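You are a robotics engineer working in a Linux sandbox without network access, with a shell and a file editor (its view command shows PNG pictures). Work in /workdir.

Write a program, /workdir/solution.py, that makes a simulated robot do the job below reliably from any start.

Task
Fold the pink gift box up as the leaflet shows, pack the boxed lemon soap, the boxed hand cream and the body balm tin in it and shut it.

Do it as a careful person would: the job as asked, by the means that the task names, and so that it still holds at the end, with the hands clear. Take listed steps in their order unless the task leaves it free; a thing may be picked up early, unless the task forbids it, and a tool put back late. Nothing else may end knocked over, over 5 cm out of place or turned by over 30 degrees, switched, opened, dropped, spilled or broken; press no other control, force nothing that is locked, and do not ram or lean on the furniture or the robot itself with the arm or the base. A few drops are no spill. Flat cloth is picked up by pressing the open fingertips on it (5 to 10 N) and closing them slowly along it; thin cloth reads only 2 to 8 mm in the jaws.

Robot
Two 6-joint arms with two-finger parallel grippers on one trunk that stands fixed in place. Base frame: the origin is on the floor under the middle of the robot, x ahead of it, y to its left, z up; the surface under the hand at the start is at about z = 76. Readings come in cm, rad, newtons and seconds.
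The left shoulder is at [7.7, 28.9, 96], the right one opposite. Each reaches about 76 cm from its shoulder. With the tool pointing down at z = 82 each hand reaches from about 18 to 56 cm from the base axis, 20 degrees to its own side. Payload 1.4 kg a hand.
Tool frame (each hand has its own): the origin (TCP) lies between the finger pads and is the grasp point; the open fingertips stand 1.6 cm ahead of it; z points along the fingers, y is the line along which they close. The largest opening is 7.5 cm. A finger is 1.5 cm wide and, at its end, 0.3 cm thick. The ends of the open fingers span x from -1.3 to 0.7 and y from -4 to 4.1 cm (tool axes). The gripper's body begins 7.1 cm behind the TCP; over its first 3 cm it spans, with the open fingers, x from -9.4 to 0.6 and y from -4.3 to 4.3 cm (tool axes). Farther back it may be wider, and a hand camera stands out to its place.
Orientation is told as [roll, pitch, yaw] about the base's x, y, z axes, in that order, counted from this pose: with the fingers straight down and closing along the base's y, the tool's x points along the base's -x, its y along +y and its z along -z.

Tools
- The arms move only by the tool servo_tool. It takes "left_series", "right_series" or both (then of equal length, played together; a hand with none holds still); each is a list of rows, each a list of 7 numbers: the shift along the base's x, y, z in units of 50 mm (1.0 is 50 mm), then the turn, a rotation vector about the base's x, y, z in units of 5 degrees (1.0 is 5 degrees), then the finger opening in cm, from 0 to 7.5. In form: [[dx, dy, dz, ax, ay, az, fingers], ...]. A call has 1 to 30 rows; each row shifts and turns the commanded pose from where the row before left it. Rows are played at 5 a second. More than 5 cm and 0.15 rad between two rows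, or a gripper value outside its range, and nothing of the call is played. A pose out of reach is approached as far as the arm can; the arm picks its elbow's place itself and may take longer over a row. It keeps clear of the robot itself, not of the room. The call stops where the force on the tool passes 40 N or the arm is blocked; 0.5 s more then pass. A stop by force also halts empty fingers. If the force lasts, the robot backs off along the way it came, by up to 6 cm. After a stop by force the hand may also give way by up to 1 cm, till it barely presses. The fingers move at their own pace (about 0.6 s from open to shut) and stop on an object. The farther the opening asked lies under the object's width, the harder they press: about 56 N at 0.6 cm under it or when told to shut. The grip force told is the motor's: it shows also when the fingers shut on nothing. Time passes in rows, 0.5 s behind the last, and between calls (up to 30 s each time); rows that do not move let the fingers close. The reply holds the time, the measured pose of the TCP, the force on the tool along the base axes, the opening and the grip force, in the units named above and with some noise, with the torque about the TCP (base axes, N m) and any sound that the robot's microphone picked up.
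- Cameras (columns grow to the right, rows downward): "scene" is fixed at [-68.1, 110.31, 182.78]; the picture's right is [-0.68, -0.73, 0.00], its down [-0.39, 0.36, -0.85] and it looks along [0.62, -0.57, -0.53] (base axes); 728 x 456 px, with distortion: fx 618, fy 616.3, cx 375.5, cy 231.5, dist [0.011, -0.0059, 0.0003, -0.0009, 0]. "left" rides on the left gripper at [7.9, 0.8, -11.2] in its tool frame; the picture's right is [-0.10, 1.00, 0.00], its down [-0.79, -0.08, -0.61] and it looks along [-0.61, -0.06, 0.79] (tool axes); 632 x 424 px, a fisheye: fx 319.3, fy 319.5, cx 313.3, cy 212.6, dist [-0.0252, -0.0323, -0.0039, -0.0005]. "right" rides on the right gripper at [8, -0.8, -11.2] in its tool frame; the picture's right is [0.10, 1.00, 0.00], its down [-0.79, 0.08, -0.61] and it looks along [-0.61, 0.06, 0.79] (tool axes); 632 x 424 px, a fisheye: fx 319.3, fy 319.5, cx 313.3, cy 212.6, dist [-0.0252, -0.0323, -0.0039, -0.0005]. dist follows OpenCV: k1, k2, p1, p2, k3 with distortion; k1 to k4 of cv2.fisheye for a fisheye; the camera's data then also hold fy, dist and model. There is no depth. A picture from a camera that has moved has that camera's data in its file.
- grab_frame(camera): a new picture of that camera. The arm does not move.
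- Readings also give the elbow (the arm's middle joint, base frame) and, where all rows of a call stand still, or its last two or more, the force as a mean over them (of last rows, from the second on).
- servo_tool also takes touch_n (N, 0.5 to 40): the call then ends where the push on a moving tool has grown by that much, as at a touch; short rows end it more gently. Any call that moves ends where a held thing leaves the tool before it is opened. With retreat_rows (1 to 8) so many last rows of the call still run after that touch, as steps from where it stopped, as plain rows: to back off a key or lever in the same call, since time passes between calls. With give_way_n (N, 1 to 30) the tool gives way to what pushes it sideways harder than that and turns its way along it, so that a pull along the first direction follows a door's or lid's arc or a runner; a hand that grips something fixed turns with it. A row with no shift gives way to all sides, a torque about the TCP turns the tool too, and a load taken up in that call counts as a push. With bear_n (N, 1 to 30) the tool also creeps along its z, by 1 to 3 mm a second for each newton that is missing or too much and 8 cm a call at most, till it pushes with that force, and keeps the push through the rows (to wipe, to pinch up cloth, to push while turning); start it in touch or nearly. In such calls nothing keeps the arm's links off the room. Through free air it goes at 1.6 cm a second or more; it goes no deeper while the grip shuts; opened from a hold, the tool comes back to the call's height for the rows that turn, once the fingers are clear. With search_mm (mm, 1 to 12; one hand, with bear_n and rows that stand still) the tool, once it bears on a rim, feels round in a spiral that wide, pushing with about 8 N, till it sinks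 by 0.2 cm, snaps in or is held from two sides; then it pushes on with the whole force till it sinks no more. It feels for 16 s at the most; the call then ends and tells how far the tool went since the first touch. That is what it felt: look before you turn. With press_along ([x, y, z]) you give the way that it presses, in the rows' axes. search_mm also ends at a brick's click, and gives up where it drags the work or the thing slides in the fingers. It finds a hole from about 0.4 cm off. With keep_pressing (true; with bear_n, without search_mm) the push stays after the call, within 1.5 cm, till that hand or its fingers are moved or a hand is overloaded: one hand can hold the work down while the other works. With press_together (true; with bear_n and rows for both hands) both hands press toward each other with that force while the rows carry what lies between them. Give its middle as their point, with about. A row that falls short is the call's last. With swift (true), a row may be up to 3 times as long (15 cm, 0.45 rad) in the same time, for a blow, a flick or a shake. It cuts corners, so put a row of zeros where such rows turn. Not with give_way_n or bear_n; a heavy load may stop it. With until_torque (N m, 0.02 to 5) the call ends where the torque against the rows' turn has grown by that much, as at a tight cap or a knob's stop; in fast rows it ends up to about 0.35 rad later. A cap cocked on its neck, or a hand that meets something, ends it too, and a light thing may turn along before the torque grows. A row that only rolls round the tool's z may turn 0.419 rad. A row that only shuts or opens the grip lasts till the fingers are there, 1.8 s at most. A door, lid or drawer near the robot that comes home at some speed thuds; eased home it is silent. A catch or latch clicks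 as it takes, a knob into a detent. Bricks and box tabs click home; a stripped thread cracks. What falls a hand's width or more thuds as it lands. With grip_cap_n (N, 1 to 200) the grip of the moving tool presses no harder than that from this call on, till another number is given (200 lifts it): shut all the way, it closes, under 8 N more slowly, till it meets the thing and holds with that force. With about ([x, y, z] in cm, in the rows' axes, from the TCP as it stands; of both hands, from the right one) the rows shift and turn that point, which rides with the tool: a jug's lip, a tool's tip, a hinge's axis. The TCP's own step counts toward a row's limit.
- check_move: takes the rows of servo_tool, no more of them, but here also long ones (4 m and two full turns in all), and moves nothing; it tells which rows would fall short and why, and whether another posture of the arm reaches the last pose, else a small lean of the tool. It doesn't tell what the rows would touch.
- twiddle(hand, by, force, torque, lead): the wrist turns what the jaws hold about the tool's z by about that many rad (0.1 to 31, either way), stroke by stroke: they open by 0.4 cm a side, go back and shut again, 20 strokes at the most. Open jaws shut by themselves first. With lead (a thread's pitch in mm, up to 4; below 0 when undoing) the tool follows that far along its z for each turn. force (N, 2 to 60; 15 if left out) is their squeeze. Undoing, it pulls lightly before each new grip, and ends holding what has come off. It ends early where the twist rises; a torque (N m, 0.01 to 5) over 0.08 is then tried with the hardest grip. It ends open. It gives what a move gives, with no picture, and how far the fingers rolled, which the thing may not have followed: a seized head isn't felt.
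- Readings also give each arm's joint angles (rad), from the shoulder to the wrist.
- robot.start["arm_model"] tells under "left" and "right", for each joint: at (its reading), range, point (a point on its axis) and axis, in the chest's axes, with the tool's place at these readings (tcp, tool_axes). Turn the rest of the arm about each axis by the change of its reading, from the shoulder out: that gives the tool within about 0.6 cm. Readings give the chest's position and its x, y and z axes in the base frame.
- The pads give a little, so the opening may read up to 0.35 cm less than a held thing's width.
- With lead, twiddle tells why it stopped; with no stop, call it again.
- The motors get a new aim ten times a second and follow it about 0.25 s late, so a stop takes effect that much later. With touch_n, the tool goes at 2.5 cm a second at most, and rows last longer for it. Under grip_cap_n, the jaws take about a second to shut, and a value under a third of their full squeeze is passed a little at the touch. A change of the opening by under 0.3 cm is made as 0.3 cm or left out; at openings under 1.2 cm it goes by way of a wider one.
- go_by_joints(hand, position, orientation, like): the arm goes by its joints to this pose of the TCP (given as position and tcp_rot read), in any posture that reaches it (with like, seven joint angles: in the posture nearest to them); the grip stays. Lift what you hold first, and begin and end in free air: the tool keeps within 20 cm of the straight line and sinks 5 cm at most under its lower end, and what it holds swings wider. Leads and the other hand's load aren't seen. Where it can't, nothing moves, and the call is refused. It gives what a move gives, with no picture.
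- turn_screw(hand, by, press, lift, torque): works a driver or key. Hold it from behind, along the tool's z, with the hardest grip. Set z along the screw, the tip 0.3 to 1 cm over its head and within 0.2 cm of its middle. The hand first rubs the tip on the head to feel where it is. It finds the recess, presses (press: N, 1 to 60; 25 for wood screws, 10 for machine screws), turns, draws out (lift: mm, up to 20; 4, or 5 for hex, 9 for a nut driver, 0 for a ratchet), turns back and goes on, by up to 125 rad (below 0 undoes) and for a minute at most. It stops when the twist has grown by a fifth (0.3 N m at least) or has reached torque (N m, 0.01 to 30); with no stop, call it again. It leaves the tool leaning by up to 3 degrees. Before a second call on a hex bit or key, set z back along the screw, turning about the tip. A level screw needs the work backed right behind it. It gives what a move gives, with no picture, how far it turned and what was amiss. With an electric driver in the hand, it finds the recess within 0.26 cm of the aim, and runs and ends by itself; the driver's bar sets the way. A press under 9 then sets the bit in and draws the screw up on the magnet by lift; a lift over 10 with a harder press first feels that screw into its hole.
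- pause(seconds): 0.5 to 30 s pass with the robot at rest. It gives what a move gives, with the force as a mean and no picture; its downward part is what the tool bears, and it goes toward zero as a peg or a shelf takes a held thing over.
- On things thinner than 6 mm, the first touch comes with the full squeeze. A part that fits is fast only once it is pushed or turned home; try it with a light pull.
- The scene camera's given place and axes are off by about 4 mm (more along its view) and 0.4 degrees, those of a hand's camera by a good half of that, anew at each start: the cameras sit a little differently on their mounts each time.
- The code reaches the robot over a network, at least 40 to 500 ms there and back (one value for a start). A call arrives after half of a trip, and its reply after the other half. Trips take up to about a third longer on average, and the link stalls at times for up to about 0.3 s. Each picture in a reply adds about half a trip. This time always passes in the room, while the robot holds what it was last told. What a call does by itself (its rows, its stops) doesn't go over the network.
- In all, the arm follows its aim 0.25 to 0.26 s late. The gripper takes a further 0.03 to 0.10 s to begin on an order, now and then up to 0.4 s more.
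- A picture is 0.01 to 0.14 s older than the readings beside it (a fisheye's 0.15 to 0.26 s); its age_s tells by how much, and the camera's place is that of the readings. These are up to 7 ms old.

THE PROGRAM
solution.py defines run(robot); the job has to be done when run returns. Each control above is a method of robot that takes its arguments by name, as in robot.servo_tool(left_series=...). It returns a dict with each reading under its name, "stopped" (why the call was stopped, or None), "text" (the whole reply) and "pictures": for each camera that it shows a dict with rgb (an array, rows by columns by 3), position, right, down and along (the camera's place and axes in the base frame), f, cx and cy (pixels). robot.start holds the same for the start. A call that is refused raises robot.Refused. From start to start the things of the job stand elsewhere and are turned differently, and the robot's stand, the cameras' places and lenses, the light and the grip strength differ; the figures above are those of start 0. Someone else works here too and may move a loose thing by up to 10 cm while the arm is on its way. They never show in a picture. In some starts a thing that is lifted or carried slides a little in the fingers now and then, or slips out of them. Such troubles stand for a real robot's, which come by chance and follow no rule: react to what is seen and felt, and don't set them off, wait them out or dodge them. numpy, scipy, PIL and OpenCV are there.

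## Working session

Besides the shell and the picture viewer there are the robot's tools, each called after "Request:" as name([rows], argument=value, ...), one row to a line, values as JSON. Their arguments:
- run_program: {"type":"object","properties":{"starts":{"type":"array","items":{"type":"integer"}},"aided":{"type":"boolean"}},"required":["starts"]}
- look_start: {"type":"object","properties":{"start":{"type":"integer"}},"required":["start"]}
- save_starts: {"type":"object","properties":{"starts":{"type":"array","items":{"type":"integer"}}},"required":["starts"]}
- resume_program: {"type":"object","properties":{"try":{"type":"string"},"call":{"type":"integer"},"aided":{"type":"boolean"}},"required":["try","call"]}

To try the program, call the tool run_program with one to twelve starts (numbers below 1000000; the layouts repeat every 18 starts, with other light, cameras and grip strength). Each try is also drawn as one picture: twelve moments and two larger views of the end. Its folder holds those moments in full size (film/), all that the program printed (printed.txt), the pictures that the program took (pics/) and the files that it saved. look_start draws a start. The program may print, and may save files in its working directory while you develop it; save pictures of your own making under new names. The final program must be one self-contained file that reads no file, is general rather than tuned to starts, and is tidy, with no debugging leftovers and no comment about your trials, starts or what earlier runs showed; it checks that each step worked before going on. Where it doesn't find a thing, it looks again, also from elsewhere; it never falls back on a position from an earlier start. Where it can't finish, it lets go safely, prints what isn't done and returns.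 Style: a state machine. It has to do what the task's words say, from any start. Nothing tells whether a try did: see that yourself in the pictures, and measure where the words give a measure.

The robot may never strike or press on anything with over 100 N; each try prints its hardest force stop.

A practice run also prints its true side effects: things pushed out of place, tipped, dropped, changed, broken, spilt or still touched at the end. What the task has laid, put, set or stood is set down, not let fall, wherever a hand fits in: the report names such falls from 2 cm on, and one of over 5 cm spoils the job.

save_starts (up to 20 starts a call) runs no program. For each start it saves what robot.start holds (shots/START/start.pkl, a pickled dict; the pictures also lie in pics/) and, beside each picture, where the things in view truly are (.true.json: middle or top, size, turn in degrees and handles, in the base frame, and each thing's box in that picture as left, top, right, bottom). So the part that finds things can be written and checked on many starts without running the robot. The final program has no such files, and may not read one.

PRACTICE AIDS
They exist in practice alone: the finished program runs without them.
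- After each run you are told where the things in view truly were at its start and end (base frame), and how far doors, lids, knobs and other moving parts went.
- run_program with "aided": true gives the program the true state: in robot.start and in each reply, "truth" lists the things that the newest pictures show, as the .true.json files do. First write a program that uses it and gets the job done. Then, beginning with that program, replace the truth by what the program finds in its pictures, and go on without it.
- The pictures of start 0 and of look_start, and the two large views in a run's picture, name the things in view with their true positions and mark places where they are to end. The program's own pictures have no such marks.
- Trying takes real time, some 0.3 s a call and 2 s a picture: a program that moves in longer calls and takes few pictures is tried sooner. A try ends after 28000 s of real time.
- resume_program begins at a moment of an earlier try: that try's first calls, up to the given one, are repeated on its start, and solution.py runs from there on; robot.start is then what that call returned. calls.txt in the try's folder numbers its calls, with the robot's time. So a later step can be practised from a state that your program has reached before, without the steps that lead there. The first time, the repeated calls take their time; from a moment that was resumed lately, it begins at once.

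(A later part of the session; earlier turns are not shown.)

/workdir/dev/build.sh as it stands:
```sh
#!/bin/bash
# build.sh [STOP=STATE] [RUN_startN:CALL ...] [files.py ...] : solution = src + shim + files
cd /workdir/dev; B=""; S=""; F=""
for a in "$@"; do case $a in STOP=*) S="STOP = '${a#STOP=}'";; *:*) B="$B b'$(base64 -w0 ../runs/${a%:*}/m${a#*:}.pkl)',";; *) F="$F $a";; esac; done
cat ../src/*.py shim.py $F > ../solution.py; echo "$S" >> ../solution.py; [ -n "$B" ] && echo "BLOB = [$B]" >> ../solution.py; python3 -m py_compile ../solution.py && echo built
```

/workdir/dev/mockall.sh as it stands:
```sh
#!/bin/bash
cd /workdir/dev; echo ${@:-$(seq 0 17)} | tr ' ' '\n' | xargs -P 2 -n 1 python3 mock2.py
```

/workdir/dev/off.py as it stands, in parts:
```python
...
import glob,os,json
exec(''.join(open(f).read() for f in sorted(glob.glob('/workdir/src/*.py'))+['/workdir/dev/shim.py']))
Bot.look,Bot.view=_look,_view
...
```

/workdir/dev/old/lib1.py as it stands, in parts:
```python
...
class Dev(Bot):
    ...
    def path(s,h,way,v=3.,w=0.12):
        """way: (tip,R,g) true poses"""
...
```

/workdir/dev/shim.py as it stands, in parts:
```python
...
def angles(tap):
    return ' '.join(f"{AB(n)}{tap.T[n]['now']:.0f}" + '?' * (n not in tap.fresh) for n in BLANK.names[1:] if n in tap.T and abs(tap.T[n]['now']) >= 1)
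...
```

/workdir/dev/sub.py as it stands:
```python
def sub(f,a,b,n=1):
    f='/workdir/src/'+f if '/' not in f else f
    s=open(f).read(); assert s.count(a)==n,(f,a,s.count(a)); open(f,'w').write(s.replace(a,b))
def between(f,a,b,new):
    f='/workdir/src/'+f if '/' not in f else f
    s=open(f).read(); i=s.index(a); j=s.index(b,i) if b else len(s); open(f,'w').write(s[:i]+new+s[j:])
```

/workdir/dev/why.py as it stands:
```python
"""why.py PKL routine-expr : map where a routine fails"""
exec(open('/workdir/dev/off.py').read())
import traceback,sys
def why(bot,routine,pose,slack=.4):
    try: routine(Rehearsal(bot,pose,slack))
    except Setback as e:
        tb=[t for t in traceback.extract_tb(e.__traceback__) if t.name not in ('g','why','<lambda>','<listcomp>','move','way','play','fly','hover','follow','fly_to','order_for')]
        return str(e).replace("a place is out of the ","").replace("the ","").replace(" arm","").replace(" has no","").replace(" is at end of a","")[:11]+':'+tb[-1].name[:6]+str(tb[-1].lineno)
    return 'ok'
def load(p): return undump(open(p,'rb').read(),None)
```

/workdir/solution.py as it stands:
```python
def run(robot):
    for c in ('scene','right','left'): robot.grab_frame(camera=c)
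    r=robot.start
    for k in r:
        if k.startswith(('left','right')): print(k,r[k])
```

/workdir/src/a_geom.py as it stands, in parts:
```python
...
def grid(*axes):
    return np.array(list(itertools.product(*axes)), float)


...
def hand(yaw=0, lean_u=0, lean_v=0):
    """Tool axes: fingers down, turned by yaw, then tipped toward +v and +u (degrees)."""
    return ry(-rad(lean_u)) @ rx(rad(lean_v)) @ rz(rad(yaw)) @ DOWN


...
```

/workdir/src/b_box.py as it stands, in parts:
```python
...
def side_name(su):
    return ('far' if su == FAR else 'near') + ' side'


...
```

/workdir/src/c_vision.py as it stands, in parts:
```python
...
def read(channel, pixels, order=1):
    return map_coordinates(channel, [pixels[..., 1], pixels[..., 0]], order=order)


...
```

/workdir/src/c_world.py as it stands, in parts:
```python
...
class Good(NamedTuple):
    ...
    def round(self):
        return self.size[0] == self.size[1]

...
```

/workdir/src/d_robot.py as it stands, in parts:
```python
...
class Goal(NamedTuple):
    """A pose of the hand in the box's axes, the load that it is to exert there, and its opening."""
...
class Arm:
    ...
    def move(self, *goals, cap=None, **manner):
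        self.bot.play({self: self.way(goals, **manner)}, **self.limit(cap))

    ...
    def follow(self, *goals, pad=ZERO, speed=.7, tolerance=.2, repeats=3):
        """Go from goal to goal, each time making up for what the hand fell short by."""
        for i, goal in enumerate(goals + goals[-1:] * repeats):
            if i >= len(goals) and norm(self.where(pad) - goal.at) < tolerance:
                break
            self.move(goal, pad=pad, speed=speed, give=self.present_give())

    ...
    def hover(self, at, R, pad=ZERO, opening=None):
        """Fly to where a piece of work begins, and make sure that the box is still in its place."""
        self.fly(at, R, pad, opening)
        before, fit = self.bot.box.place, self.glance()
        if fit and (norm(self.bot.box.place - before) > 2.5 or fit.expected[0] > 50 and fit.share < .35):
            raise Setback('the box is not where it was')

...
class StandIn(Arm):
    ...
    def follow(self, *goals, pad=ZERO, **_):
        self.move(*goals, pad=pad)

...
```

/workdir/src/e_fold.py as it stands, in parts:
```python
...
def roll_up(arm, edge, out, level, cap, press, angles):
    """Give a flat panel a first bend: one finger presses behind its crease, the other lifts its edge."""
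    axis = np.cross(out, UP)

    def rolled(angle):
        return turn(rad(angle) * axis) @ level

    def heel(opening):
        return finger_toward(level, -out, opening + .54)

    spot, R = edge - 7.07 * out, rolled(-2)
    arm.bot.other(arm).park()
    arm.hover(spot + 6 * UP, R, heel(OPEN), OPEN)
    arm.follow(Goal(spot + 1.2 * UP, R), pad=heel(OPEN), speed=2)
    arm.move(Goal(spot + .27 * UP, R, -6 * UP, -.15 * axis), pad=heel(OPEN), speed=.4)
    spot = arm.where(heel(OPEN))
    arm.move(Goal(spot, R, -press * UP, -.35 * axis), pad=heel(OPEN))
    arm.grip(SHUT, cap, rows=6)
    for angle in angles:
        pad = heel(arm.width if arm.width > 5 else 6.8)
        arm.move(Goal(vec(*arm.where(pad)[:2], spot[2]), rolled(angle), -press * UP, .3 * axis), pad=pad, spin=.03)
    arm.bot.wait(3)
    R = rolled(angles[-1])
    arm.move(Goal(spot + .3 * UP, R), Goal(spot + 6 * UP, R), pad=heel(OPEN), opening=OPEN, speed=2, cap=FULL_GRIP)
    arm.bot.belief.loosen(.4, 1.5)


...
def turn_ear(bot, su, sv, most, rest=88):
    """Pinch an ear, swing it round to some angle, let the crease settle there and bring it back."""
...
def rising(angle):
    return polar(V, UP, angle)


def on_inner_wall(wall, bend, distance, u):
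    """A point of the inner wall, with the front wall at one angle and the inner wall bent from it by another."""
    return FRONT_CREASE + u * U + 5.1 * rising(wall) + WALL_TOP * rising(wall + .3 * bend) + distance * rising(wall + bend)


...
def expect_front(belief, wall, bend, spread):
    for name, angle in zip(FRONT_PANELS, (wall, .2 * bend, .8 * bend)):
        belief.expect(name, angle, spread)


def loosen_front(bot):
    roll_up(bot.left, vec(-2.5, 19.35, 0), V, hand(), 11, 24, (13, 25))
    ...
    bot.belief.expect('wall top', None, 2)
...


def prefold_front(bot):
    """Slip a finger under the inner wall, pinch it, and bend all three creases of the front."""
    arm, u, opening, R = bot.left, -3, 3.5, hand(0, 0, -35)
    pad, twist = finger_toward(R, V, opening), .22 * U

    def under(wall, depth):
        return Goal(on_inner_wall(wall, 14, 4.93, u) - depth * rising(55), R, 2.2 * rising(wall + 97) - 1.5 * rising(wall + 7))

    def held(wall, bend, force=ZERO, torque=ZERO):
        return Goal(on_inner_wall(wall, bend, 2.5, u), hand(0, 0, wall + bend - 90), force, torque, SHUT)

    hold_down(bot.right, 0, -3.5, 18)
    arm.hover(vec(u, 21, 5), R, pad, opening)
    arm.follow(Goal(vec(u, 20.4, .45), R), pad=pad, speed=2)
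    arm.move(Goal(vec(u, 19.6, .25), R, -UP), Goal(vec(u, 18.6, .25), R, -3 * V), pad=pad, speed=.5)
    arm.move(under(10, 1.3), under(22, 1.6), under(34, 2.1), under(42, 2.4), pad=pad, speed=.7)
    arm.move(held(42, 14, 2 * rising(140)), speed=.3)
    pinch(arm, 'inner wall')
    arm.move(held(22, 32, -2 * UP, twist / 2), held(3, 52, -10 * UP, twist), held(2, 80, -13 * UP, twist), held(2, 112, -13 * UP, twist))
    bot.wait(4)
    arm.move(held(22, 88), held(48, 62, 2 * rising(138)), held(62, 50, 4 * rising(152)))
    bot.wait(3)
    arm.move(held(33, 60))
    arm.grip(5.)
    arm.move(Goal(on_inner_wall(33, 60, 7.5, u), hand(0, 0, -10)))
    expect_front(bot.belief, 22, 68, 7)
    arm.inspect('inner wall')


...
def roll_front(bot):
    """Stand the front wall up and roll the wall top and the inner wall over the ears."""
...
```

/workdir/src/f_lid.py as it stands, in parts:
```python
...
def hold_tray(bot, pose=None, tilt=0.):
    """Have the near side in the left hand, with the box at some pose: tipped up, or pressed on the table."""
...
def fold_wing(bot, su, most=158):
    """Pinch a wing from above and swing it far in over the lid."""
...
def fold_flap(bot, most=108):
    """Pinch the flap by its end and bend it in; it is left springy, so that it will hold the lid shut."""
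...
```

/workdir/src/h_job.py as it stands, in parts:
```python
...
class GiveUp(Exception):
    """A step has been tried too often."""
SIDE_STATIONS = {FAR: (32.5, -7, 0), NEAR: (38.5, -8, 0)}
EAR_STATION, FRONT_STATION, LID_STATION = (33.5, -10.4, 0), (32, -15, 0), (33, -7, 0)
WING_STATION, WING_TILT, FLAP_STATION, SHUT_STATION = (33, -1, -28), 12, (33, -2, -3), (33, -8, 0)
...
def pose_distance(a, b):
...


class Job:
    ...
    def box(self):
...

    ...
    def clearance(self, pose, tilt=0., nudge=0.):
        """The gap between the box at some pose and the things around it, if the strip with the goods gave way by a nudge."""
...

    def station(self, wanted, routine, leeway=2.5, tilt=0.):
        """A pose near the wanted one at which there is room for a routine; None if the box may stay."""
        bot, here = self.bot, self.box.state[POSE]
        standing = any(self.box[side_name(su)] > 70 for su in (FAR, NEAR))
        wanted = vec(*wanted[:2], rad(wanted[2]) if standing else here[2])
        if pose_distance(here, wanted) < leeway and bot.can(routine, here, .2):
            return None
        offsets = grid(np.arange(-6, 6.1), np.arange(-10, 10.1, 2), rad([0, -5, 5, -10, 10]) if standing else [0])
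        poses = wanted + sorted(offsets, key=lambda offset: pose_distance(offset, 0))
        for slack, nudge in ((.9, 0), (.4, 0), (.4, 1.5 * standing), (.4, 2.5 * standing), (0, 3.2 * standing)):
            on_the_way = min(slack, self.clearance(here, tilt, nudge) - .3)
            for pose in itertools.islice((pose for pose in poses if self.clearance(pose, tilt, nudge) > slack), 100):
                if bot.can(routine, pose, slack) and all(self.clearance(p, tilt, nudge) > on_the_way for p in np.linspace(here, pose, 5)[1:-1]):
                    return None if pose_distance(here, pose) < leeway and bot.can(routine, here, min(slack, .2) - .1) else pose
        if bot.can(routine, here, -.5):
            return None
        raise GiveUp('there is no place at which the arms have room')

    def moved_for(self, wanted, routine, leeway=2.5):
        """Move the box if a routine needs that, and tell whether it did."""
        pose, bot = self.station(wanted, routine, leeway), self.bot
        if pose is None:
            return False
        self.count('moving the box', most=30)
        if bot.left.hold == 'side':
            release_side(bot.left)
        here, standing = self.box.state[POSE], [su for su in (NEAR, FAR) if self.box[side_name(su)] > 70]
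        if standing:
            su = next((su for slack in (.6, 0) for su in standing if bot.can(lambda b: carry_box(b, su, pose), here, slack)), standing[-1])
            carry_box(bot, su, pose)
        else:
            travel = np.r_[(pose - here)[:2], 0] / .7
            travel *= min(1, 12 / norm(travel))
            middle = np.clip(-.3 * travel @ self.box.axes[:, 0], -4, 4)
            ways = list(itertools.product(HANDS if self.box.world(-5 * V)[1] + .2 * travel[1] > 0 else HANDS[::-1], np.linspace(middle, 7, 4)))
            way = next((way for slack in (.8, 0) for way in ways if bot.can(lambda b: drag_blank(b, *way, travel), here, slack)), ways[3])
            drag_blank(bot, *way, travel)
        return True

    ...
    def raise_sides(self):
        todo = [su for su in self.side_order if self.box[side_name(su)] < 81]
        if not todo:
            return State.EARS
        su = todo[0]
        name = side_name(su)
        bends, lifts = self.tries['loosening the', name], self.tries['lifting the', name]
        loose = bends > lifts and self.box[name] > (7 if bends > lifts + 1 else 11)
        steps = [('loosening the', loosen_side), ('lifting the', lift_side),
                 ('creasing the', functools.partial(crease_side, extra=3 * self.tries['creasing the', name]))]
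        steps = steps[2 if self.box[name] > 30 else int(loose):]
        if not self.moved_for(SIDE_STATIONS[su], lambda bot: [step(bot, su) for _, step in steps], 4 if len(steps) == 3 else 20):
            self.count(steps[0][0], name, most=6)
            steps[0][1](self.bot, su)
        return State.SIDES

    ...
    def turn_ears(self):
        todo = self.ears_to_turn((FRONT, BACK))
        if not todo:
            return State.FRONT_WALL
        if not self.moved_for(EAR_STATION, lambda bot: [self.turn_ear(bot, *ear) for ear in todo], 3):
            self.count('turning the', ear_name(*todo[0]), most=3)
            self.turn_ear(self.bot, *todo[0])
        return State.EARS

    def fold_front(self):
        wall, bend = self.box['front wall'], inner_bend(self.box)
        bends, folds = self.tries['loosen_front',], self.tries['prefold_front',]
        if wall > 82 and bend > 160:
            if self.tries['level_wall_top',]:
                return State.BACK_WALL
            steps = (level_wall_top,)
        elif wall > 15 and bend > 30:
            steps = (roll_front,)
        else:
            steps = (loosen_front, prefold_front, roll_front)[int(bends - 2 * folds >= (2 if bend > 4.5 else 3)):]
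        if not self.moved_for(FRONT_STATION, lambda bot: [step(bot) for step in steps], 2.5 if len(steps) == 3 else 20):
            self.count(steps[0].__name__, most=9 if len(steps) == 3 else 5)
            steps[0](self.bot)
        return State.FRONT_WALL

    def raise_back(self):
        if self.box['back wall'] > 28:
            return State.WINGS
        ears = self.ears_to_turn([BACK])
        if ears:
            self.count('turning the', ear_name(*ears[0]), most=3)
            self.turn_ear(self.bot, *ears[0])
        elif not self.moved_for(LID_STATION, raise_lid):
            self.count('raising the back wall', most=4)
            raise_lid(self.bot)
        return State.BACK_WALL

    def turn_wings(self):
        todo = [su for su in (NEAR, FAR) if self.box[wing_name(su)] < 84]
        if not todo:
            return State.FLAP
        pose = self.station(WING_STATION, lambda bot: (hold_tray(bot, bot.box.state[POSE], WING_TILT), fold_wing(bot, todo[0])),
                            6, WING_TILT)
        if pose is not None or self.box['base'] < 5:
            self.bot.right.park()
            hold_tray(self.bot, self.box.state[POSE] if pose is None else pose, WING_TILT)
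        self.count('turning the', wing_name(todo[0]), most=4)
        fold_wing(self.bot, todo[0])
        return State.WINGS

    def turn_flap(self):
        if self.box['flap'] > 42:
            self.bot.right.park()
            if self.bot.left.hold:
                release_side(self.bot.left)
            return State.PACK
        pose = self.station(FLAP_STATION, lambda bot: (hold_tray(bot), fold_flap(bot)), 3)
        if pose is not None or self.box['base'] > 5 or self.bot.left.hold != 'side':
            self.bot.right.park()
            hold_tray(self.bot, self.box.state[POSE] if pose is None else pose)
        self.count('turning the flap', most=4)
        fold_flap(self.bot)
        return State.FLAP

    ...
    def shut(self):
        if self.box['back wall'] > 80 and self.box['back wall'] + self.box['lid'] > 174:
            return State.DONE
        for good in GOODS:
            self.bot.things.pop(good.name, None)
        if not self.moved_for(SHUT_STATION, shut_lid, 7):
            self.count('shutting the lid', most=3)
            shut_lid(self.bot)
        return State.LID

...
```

```bash
cd /workdir/dev; export OMP_NUM_THREADS=1; cat > /tmp/p.py <<'E'
import sys; sys.path.insert(0,'/workdir/dev')
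from sub import *
f='e_fold.py'
sub(f,"held(2, 112, -13 * UP, twist))","held(2, 108, -13 * UP, twist))")
sub(f,"arm.move(held(22, 88), held(48, 62, 2 * rising(138)), held(62, 50, 4 * rising(152)))","arm.move(held(22, 82), held(46, 56, 2 * rising(136)), held(58, 44, 4 * rising(148)))")
sub(f,"arm.move(held(33, 60))","arm.move(held(26, 62))")
sub(f,"on_inner_wall(33, 60, 7.5, u)","on_inner_wall(26, 62, 7.5, u)")
sub(f,"expect_front(bot.belief, 22, 68, 7)","expect_front(bot.belief, 22, 64, 7)")
sub('h_job.py',"(32, -15, 0)","(32.5, -12, 0)")
E
python3 /tmp/p.py; cat > /tmp/w.py <<'E'
exec(open('/workdir/dev/why.py').read())
job=load('/workdir/runs/060_start0/m275.pkl'); bot=job.bot
for yaw in (0,):
  for y in (-17,-15,-13,-11,-9):
    print(y,[why(bot,lambda b:(loosen_front(b),prefold_front(b),roll_front(b)),vec(x,y,rad(yaw)),.4) for x in (31,32,33,34,35,36)])
E
python3 /tmp/w.py; ./build.sh; time ./mockall.sh 2>&1 | cut -c1-100| tail -20
```

```text
-17 ['left room:roll_u1265', "left's reac:roll_u1269", "left's reac:roll_u1269", "left's reac:roll_u1269", "left's reac:roll_u1269", "left's reac:roll_u1269"]
-15 ['left room:roll_u1265', "left's reac:roll_u1272", "left's reac:roll_u1272", "left's reac:roll_u1272", "left's reac:roll_u1269", "left's reac:roll_u1269"]
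-13 ['left room:roll_u1265', "left's reac:roll_u1272", "left's reac:roll_u1272", "left's reac:roll_u1272", "left's reac:roll_u1272", "left's reac:roll_u1272"]
-11 ['left room:roll_u1265', 'ok', 'left room:click_1488', "left's reac:roll_u1272", "left's reac:roll_u1272", "left's reac:roll_u1272"]
-9 ['left room:roll_u1265', 'ok', 'ok', 'ok', 'left joint:click_1488', "left's reac:click_1488"]
built
1 AttributeError("'Fit' object has no attribute 'belief'") run:1860 > g:2298 > raise_sides:2039 > g:
0 AttributeError("'Fit' object has no attribute 'belief'") run:1860 > g:2298 > raise_sides:2039 > g:
2 AttributeError("'Fit' object has no attribute 'belief'") run:1860 > g:2298 > raise_sides:2039 > g:
4 AttributeError("'Fit' object has no attribute 'belief'") run:1860 > g:2298 > raise_sides:2039 > g:
5 AttributeError("'Fit' object has no attribute 'belief'") run:1860 > g:2298 > raise_sides:2039 > g:
6 AttributeError("'Fit' object has no attribute 'belief'") run:1860 > g:2298 > raise_sides:2039 > g:
3 AttributeError("'Fit' object has no attribute 'belief'") run:1860 > g:2298 > raise_sides:2039 > g:
7 AttributeError("'Fit' object has no attribute 'belief'") run:1860 > g:2298 > raise_sides:2039 > g:
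8 AttributeError("'Fit' object has no attribute 'belief'") run:1860 > g:2298 > raise_sides:2039 > g:
9 AttributeError("'Fit' object has no attribute 'belief'") run:1860 > g:2298 > raise_sides:2039 > g:
10 AttributeError("'Fit' object has no attribute 'belief'") run:1860 > g:2298 > raise_sides:2039 > g
11 AttributeError("'Fit' object has no attribute 'belief'") run:1860 > g:2298 > raise_sides:2039 > g
12 AttributeError("'Fit' object has no attribute 'belief'") run:1860 > g:2298 > raise_sides:2039 > g
13 AttributeError("'Fit' object has no attribute 'belief'") run:1860 > g:2298 > raise_sides:2039 > g
14 AttributeError("'Fit' object has no attribute 'belief'") run:1860 > g:2298 > raise_sides:2039 > g
15 AttributeError("'Fit' object has no attribute 'belief'") run:1860 > g:2298 > raise_sides:2039 > g
16 AttributeError("'Fit' object has no attribute 'belief'") run:1860 > g:2298 > raise_sides:2039 > g
17 AttributeError("'Fit' object has no attribute 'belief'") run:1860 > g:2298 > raise_sides:2039 > g
real	0m29.611s
user	0m56.731s
sys	0m1.513s
```

```bash
cd /workdir/dev; export OMP_NUM_THREADS=1; cat mock_extra.py mock2.py | cut -c1-200; python3 - <<'E'
import sys; sys.path.insert(0,'/workdir/dev')
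from sub import *
sub('h_job.py',"(32.5, -12, 0)","(32.5, -10.4, 0)")
E
echo "Fit.shows = lambda s, n: True" >> mock_extra.py; ./build.sh;  time ./mockall.sh 2>&1 | cut -c1-100| tail -20
```

```text
TR={}
def truth_of(n):
    T={}
    for g in glob.glob(f'/workdir/shots/{n}/pics/*.true.json'):
        for t in json.load(open(g))['things']: T[t['name']]=t
    return T
_init=M.__init__
def init(s,n):
    _init(s,n); T=truth_of(n); s.no=n
    for g in GOODS: t=[v for k,v in T.items() if g.name in k][0]; TR[g]=vec(*t['centre'][:2],77,rad(t['yaw']))
M.__init__=init
G['find_good']=lambda good,*a,**k: TR[good].copy()
LEAF=json.load(open('/workdir/dev/leaflets.json')) if os.path.exists('/workdir/dev/leaflets.json') else {}
def leaf(views):
    p=LEAF.get(str(G['JOB'][0].bot.robot._r.no),(45.3,37.7,5)); pts=np.vstack([on_easel(grid(np.linspace(-21,21,22),np.linspace(0,30,16))),grid(np.linspace(-9.6,9.6,11),[-21],[0])])
    return balls(pts@rz(rad(p[2])).T+vec(*p[:2],TABLE),.8)
G['find_leaflet']=leaf
_pg=G['pack_good']
def pg(bot,good,grasp):
    print('  grasp',grasp.arm.name,'along,across',deg(np.arcsin(grasp.R[2,:2])).round(),grasp.spot.at); bot.robot._r.w=good.size[1]; _pg(bot,good,grasp); bot.robot._r.w=.2
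    R=bot.box.axes@grasp.spot.R; TR[good]=np.r_[bot.box.world(grasp.spot.at-.7*UP),np.arctan2(R[1,0],R[0,0])]
G['pack_good']=pg
_dn=G['draw_nearer']
def dn(bot,good,pose):
    arm=_dn(bot,good,pose); toward=unit(vec(6,30*SIDE[arm.name],0)-pose[:3]*(U+V)); al=polar(U,V,deg(pose[3])); al*=np.sign(al@toward)
    TR[good]=pose+np.r_[2*toward,rad(35)*np.sign(np.cross(al,toward)[2])]; return arm
G['draw_nearer']=dn
"""kinematic dry run with rendered-free looks: perfect arm, the belief is taken as true"""
import sys,runpy,pickle,os,numpy as np,json,glob
from scipy.spatial.transform import Rotation as Rot
os.makedirs('/tmp/mock',exist_ok=True); os.chdir('/tmp/mock'); G=runpy.run_path('/workdir/solution.py')['run'].__globals__
globals().update({k:v for k,v in G.items() if not k.startswith('__')})
class M:
    class Refused(Exception): pass
    def __init__(s,n):
        s.start=st=pickle.load(open(f'/workdir/shots/{n}/start.pkl','rb')); s.n=0; s.rows=0
        s.c={h:(np.array(st[h+'_position']),Rot.from_euler('xyz',st[h+'_tcp_rot']).as_matrix()@DOWN) for h in HANDS}; s.g={h:7.5 for h in HANDS}
        if G['BLOB']:
            j=undump(base64.b64decode(G['BLOB'][0]),None)
            for a in j.bot.arms: p,R,*_=forward(a.name,a.order); s.c[a.name]=p-R@TIP,R; s.g[a.name]=a.opening
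        s.c0={h:(np.array(st[h+'_position']),Rot.from_euler('xyz',st[h+'_tcp_rot']).as_matrix()@DOWN) for h in HANDS}
    def rep(s):
        r={'stopped':None,'text':'','time':s.rows*.2+s.n*.7,'pictures':{}}
        for h,(p,R) in s.c.items():
            r[h+'_position']=list(p); r[h+'_tcp_rot']=list(Rot.from_matrix(R@DOWN).as_euler('xyz')); r[h+'_contact_force']=np.zeros(3); r[h+'_grip_width']=max(s.g[h],getattr(s,'w',.2))
        return r
    def servo_tool(s,**k):
        s.n+=1; s.rows+=max(len(k.get(h+'_series',[])) for h in HANDS)
        for h in HANDS:
            assert len(k.get(h+'_series',[]))<=30
            for row in k.get(h+'_series',[]):
                row=np.array(row); assert norm(row[:3])<=1 and norm(row[3:6])*5<=8.59 and 0<=row[6]<=7.5,row
                p,R=s.c[h]; s.c[h]=(p+5*row[:3],turn(rad(5*row[3:6]))@R); s.g[h]=row[6]
        return s.rep()
    def check_move(s,**k): return {'text':'ok'}
    def pause(s,seconds): s.rows+=seconds*5; return s.rep()
    def grab_frame(s,camera):
        pic=dict(s.start['pictures'][camera]); pic['mock']=True
        if camera!=SCENE:
            (p0,R0),(p,R)=s.c0[camera],s.c[camera]; T=R@R0.T; pic['position']=p+T@(pic['position']-p0)
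            for k in ('right','down','along'): pic[k]=T@pic[k]
        return {'pictures':{camera:pic}}
real=G['_look']
def fake(self,view,*g,**kw):
    if not view.picture.get('mock'): return real(self,view,*g,**kw)
    f=Fit.__new__(Fit); b=self.belief; e=Edges(view,b.box); f.found=f.expected=e.carried.sum(0); f.sound=len(e.point)>=20; f.surprise=0; f.share=1
    if f.sound: J=e.slopes(view,b.state); b.cov=np.linalg.inv(np.linalg.inv(b.cov)+J.T@J/EDGE_NOISE**2)
    return f
G['MOCK']=True; G['_look']=fake; G['fit_seat']=lambda p,s:(np.zeros(6),np.eye(6)*1e-6)
if os.path.exists('/workdir/dev/mock_extra.py'): exec(open('/workdir/dev/mock_extra.py').read())
for n in map(int,sys.argv[1:]):
    so=sys.stdout; sys.stdout=open(f'/tmp/mock/out{n}','w'); e='ok'
    try: G['run'](M(n))
    except Exception as x:
        import traceback; tb=traceback.extract_tb(x.__traceback__); e=repr(x)+' '+' > '.join(f'{t.name}:{t.lineno}' for t in tb[2:])
    sys.stdout.close(); sys.stdout=so; print(n,e,os.popen(f"grep -E '!!|END|Stopped|Setback|While' /tmp/mock/out{n} | cut -c1-150 | head -8").read().strip())
built
0 ok END DONE calls 531 sim 967 real 13
1 ok END DONE calls 461 sim 854 real 13
2 ok END DONE calls 462 sim 875 real 8
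3 ok END DONE calls 458 sim 852 real 12
4 ok END DONE calls 454 sim 858 real 8
5 ok END DONE calls 450 sim 846 real 8
6 ok END DONE calls 445 sim 841 real 7
7 ok END DONE calls 455 sim 866 real 7
8 ok END DONE calls 447 sim 849 real 8
9 ok END DONE calls 454 sim 856 real 10
10 ok END DONE calls 464 sim 887 real 10
11 ok END DONE calls 456 sim 854 real 9
13 ok END DONE calls 451 sim 839 real 6
12 ok Stopped: there is no place at which the arms have room. Not done: the front wall is rolled ove
END FRONT_WALL calls 211 sim 414 real 14
14 ok END DONE calls 458 sim 861 real 7
15 ok END DONE calls 453 sim 856 real 6
17 ok END DONE calls 450 sim 848 real 7
16 ok END DONE calls 475 sim 897 real 18
real	1m35.891s
user	2m57.283s
sys	0m1.818s
```

```bash
cd /workdir/dev; export OMP_NUM_THREADS=1; python3 mock2.py 12 | cut -c1-60; grep -n "FRONT_WALL\|^>" /tmp/mock/out12 | tail -4; cat leaflets.json; cat > /tmp/w.py <<'E'
exec(open('/workdir/dev/why.py').read())
job=load('/tmp/mock/end.pkl'); bot=job.bot
src=''.join(open(f).read() for f in sorted(glob.glob('/workdir/src/*.py'))).split('\n'); L=set()
for yaw in (0,-10,10):
  for y in (-15,-13,-11,-9):
    r=[' '.join(why(bot,f,vec(x,y,rad(yaw)),.4).replace('left','').replace("'s",'').replace(' ','') for f in (loosen_front,prefold_front,roll_front)) for x in (31.5,33)]
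    print(yaw,y,r,round(job.clearance(vec(31.5,y,rad(yaw))),1)); L|=set(map(int,re.findall(r'\d{4}',str(r))))
for l in sorted(L): print(l,src[l-1].strip()[:120])
E
python3 /tmp/w.py
```

```text
12 ok Stopped: there is no place at which the arms have room
END FRONT_WALL calls 211 sim 414 real 16
67:> turn_ear -1 -1 151 @176 t336
72:> turn_ear 1 -1 151 @192 t373
76:## FRONT_WALL @204 t398  
78:END FRONT_WALL calls 211 sim 414 real 16 
{"0": [47.0, 48.0, 16.001178582283984], "1": [41.0, 45.0, -2.000147322785519], "2": [45.0, 55.0, -2.000147322785519], "3": [36.0, 52.0, 7.0005156297492315], "4": [50.0, 51.0, -17.001252243676767], "5": [46.0, 42.0, -2.000147322785519], "6": [44.0, 43.0, 16.001178582283984], "7": [45.0, 62.0, -2.000147322785519], "8": [50.0, 52.0, -2.000147322785519], "9": [41.0, 49.0, 1.0000736613927315], "10": [43.0, 52.0, 7.0005156297492315], "11": [39.0, 42.0, 13.000957598105732], "12": [36.0, 42.0, -8.000589291142019], "13": [42.0, 48.0, 1.0000736613927315], "14": [45.0, 47.0, -14.00103125949852], "15": [45, 58, 0], "16": [45.0, 38.0, 7.0005156297492315], "17": [45.0, 42.0, -8.000589291142019]}0 -15 ['room:roll_u1265 room:prefol1434 ok', 'reac:roll_u1272 ok reac:click_1488'] 3.6
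0 -13 ['room:roll_u1265 room:prefol1428 ok', 'reac:roll_u1272 room:prefol1428 ok'] 3.6
0 -11 ['room:roll_u1265 room:prefol1428 ok', 'ok room:prefol1428 room:roll_f1469'] 3.6
0 -9 ['room:roll_u1265 room:prefol1428 room:roll_f1469', 'ok room:prefol1428 room:roll_f1469'] 3.6
-10 -15 ['reac:roll_u1272 ok reac:click_1488', 'reac:roll_u1272 ok reac:click_1488'] 3.1
-10 -13 ['ok room:prefol1428 reac:click_1488', 'reac:roll_u1272 room:prefol1428 reac:click_1488'] 3.1
-10 -11 ['ok room:prefol1428 ok', 'ok room:prefol1428 reac:click_1488'] 3.1
-10 -9 ['ok room:prefol1428 room:roll_f1469', 'ok room:prefol1428 room:roll_f1469'] 3.1
10 -15 ['room:roll_u1265 room:prefol1429 room:roll_f1470', 'room:roll_u1265 room:prefol1429 room:roll_f1470'] 1.1
10 -13 ['room:roll_u1265 room:prefol1429 room:roll_f1470', 'room:roll_u1265 room:prefol1429 room:roll_f1470'] 0.9
10 -11 ['room:roll_u1265 room:prefol1429 room:roll_f1470', 'room:roll_u1265 room:prefol1429 room:roll_f1470'] 1.0
10 -9 ['room:roll_u1265 room:prefol1428 room:roll_f1470', 'room:roll_u1265 room:prefol1428 room:roll_f1470'] 1.1
1265 arm.move(Goal(spot, R, -press * UP, -.35 * axis), pad=heel(OPEN))
1272 arm.move(Goal(spot + .3 * UP, R), Goal(spot + 6 * UP, R), pad=heel(OPEN), opening=OPEN, speed=2, cap=FULL_GRIP)
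1428 arm.hover(vec(u, 21, 5), R, pad, opening)
1429 arm.follow(Goal(vec(u, 20.4, .45), R), pad=pad, speed=2)
1434 arm.move(held(22, 32, -2 * UP, twist / 2), held(3, 52, -10 * UP, twist), held(2, 80, -13 * UP, twist), held(2, 108, -13 
1469 arm.move(Goal(vec(u, 16.5, 4), hand(0, 0, -42)), pad=pad, speed=2)
1470 arm.follow(behind(wall - 12, 6.2, -48), pad=pad, speed=1.5, repeats=1)
1488 arm.move(Goal(vec(-4, 8.3, 3.2), hand(0, -12), -3 * U), Goal(vec(-5.5, 8.3, 3.2), R, -3 * U), speed=.6, spin=.06)
```

```bash
cd /workdir/dev; export OMP_NUM_THREADS=1; cat > /tmp/p.py <<'E'
import sys; sys.path.insert(0,'/workdir/dev')
from sub import *
f='e_fold.py'
sub(f,"""    R = rolled(angles[-1])
    arm.move(Goal(spot + .3 * UP, R), Goal(spot + 6 * UP, R), pad""","""    arm.move(Goal(spot + .3 * UP, rolled(angles[-1])), Goal(spot + 6 * UP, rolled(12)), pad""")
sub(f,"""    arm.hover(vec(u, 21, 5), R, pad, opening)
    arm.follow(Goal(vec(u, 20.4, .45), R), pad=pad, speed=2)""","""    arm.hover(vec(u, 21, 4.5), hand(0, 0, -20), pad, opening)
    arm.follow(Goal(vec(u, 20.4, .45), R), pad=pad, speed=2)""")
f='h_job.py'
between(f,"    def station(self","        self.count('moving the box'",'''    def station(self, wanted, routines, leeway=2.5, tilt=0.):
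        """A pose near the wanted one with room for some routines, or at least for the first; None if the box may stay."""
        here, standing = self.box.state[POSE], any(self.box[side_name(su)] > 70 for su in (FAR, NEAR))
        wanted = vec(*wanted[:2], rad(wanted[2]) if standing else here[2])

        def roomy(pose, slack, count=None):
            return self.bot.can(lambda bot: [routine(bot) for routine in routines[:count]], pose, slack)

        if pose_distance(here, wanted) < leeway and roomy(here, .2):
            return None
        offsets = grid(np.arange(-6, 6.1), np.arange(-10, 10.1, 2), rad([0, -5, 5, -10, 10]) if standing else [0])
        poses = wanted + sorted(offsets, key=lambda offset: pose_distance(offset, 0))
        for count, slack, nudge in ((None, .9, 0), (None, .4, 0), (1, .9, 0), (1, .4, 0), (1, .4, 1.5), (1, .4, 2.5), (1, 0, 3.2)):
            nudge *= standing
            if roomy(here, min(slack, .3) - .1, count) and (count or pose_distance(here, wanted) < leeway):
                return None
            on_the_way = min(slack, self.clearance(here, tilt, nudge) - .3)
            for pose in itertools.islice((pose for pose in poses if self.clearance(pose, tilt, nudge) > slack), 100):
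                if roomy(pose, slack, count) and all(self.clearance(p, tilt, nudge) > on_the_way for p in np.linspace(here, pose, 5)[1:-1]):
                    return None if pose_distance(here, pose) < leeway and roomy(here, .2, count) else pose
        if roomy(here, -.5, 1):
            return None
        raise GiveUp('there is no place at which the arms have room')

    def moved_for(self, wanted, routines, leeway=2.5):
        """Move the box if some routines need that, and tell whether it did."""
        pose, bot = self.station(wanted, routines, leeway), self.bot
        if pose is None:
            return False
''')
sub(f,"            if roomy(here, min(slack, .3) - .1, count) and (count or pose_distance(here, wanted) < leeway):\n","            if count and roomy(here, min(slack, .3) - .1, count):\n")
sub(f,"lambda bot: [step(bot, su) for _, step in steps]","[functools.partial(step, su=su) for _, step in steps]")
sub(f,"lambda bot: [self.turn_ear(bot, *ear) for ear in todo]","[functools.partial(self.turn_ear, su=su, sv=sv) for su, sv in todo]")
sub(f,"lambda bot: [step(bot) for step in steps]","steps")
sub(f,"(LID_STATION, raise_lid)","(LID_STATION, [raise_lid])")
sub(f,"(SHUT_STATION, shut_lid, 7)","(SHUT_STATION, [shut_lid], 7)")
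sub(f,"lambda bot: (hold_tray(bot, bot.box.state[POSE], WING_TILT), fold_wing(bot, todo[0])),","[lambda bot: (hold_tray(bot, bot.box.state[POSE], WING_TILT), fold_wing(bot, todo[0]))],")
sub(f,"lambda bot: (hold_tray(bot), fold_flap(bot)), 3)","[lambda bot: (hold_tray(bot), fold_flap(bot))], 3)")
E
python3 /tmp/p.py; ./build.sh;  ./mockall.sh 2>&1 | cut -c1-100| tail -20; for i in 1 9 12 16; do grep -E "^> (carry|drag)|^##" /tmp/mock/out$i | cut -d@ -f1 | tr -d '\n' | sed 's/  */ /g'; echo; done
```

```text
built
0 ok END DONE calls 524 sim 954 real 12
2 ok END DONE calls 462 sim 871 real 9
1 ok END DONE calls 461 sim 850 real 25
4 ok END DONE calls 454 sim 854 real 8
3 ok END DONE calls 458 sim 847 real 14
5 ok END DONE calls 450 sim 842 real 9
6 ok END DONE calls 445 sim 837 real 8
7 ok END DONE calls 455 sim 863 real 7
8 ok END DONE calls 447 sim 844 real 7
10 ok END DONE calls 471 sim 892 real 8
9 ok END DONE calls 454 sim 851 real 12
11 ok END DONE calls 456 sim 850 real 10
13 ok END DONE calls 451 sim 836 real 7
12 ok END DONE calls 463 sim 868 real 19
14 ok END DONE calls 451 sim 848 real 7
15 ok END DONE calls 453 sim 851 real 7
17 ok END DONE calls 450 sim 843 real 8
16 ok END DONE calls 487 sim 909 real 20
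## SURVEY ## SIDES > drag_blank right 7.0 [ 6.4 -0. 0. ] > carry_box 1 [ 37.5 -12. 0. ] ## EARS > carry_box -1 [ 33.5 -10.4 0. ] ## FRONT_WALL ## BACK_WALL > carry_box -1 [33. -7. -5.] ## WINGS ## FLAP ## PACK ## LID > carry_box -1 [33. -6. 0.] 
## SURVEY ## SIDES > drag_blank right 4.539853819014377 [ 1.8 -11.9 0. ] > drag_blank right 4.539853819014377 [ 1.8 -11.9 0. ] > carry_box 1 [37.5 -8. -5. ] ## EARS > carry_box -1 [ 33.5 -10.4 0. ] ## FRONT_WALL ## BACK_WALL > carry_box -1 [34. -7. 0.] ## WINGS ## FLAP ## PACK ## LID 
## SURVEY ## SIDES > carry_box 1 [37.5 -8. -5. ] ## EARS > carry_box -1 [ 33.5 -12.4 0. ] ## FRONT_WALL > carry_box -1 [ 32.5 -14.4 0. ] ## BACK_WALL > carry_box -1 [34. -7. 0.] ## WINGS ## FLAP ## PACK ## LID > carry_box 1 [ 30. -10. -5.] 
## SURVEY ## SIDES > drag_blank right -2.2949381779295077 [ 4. 11.1 0. ] > carry_box 1 [38.5 -8. 0. ] ## EARS > carry_box -1 [ 33.5 -10.4 0. ] ## FRONT_WALL > carry_box -1 [ 32.5 -10.4 0. ] ## BACK_WALL > carry_box -1 [33. -7. 0.] ## WINGS ## FLAP ## PACK ## LID > carry_box -1 [33. -6. 0.] 
```

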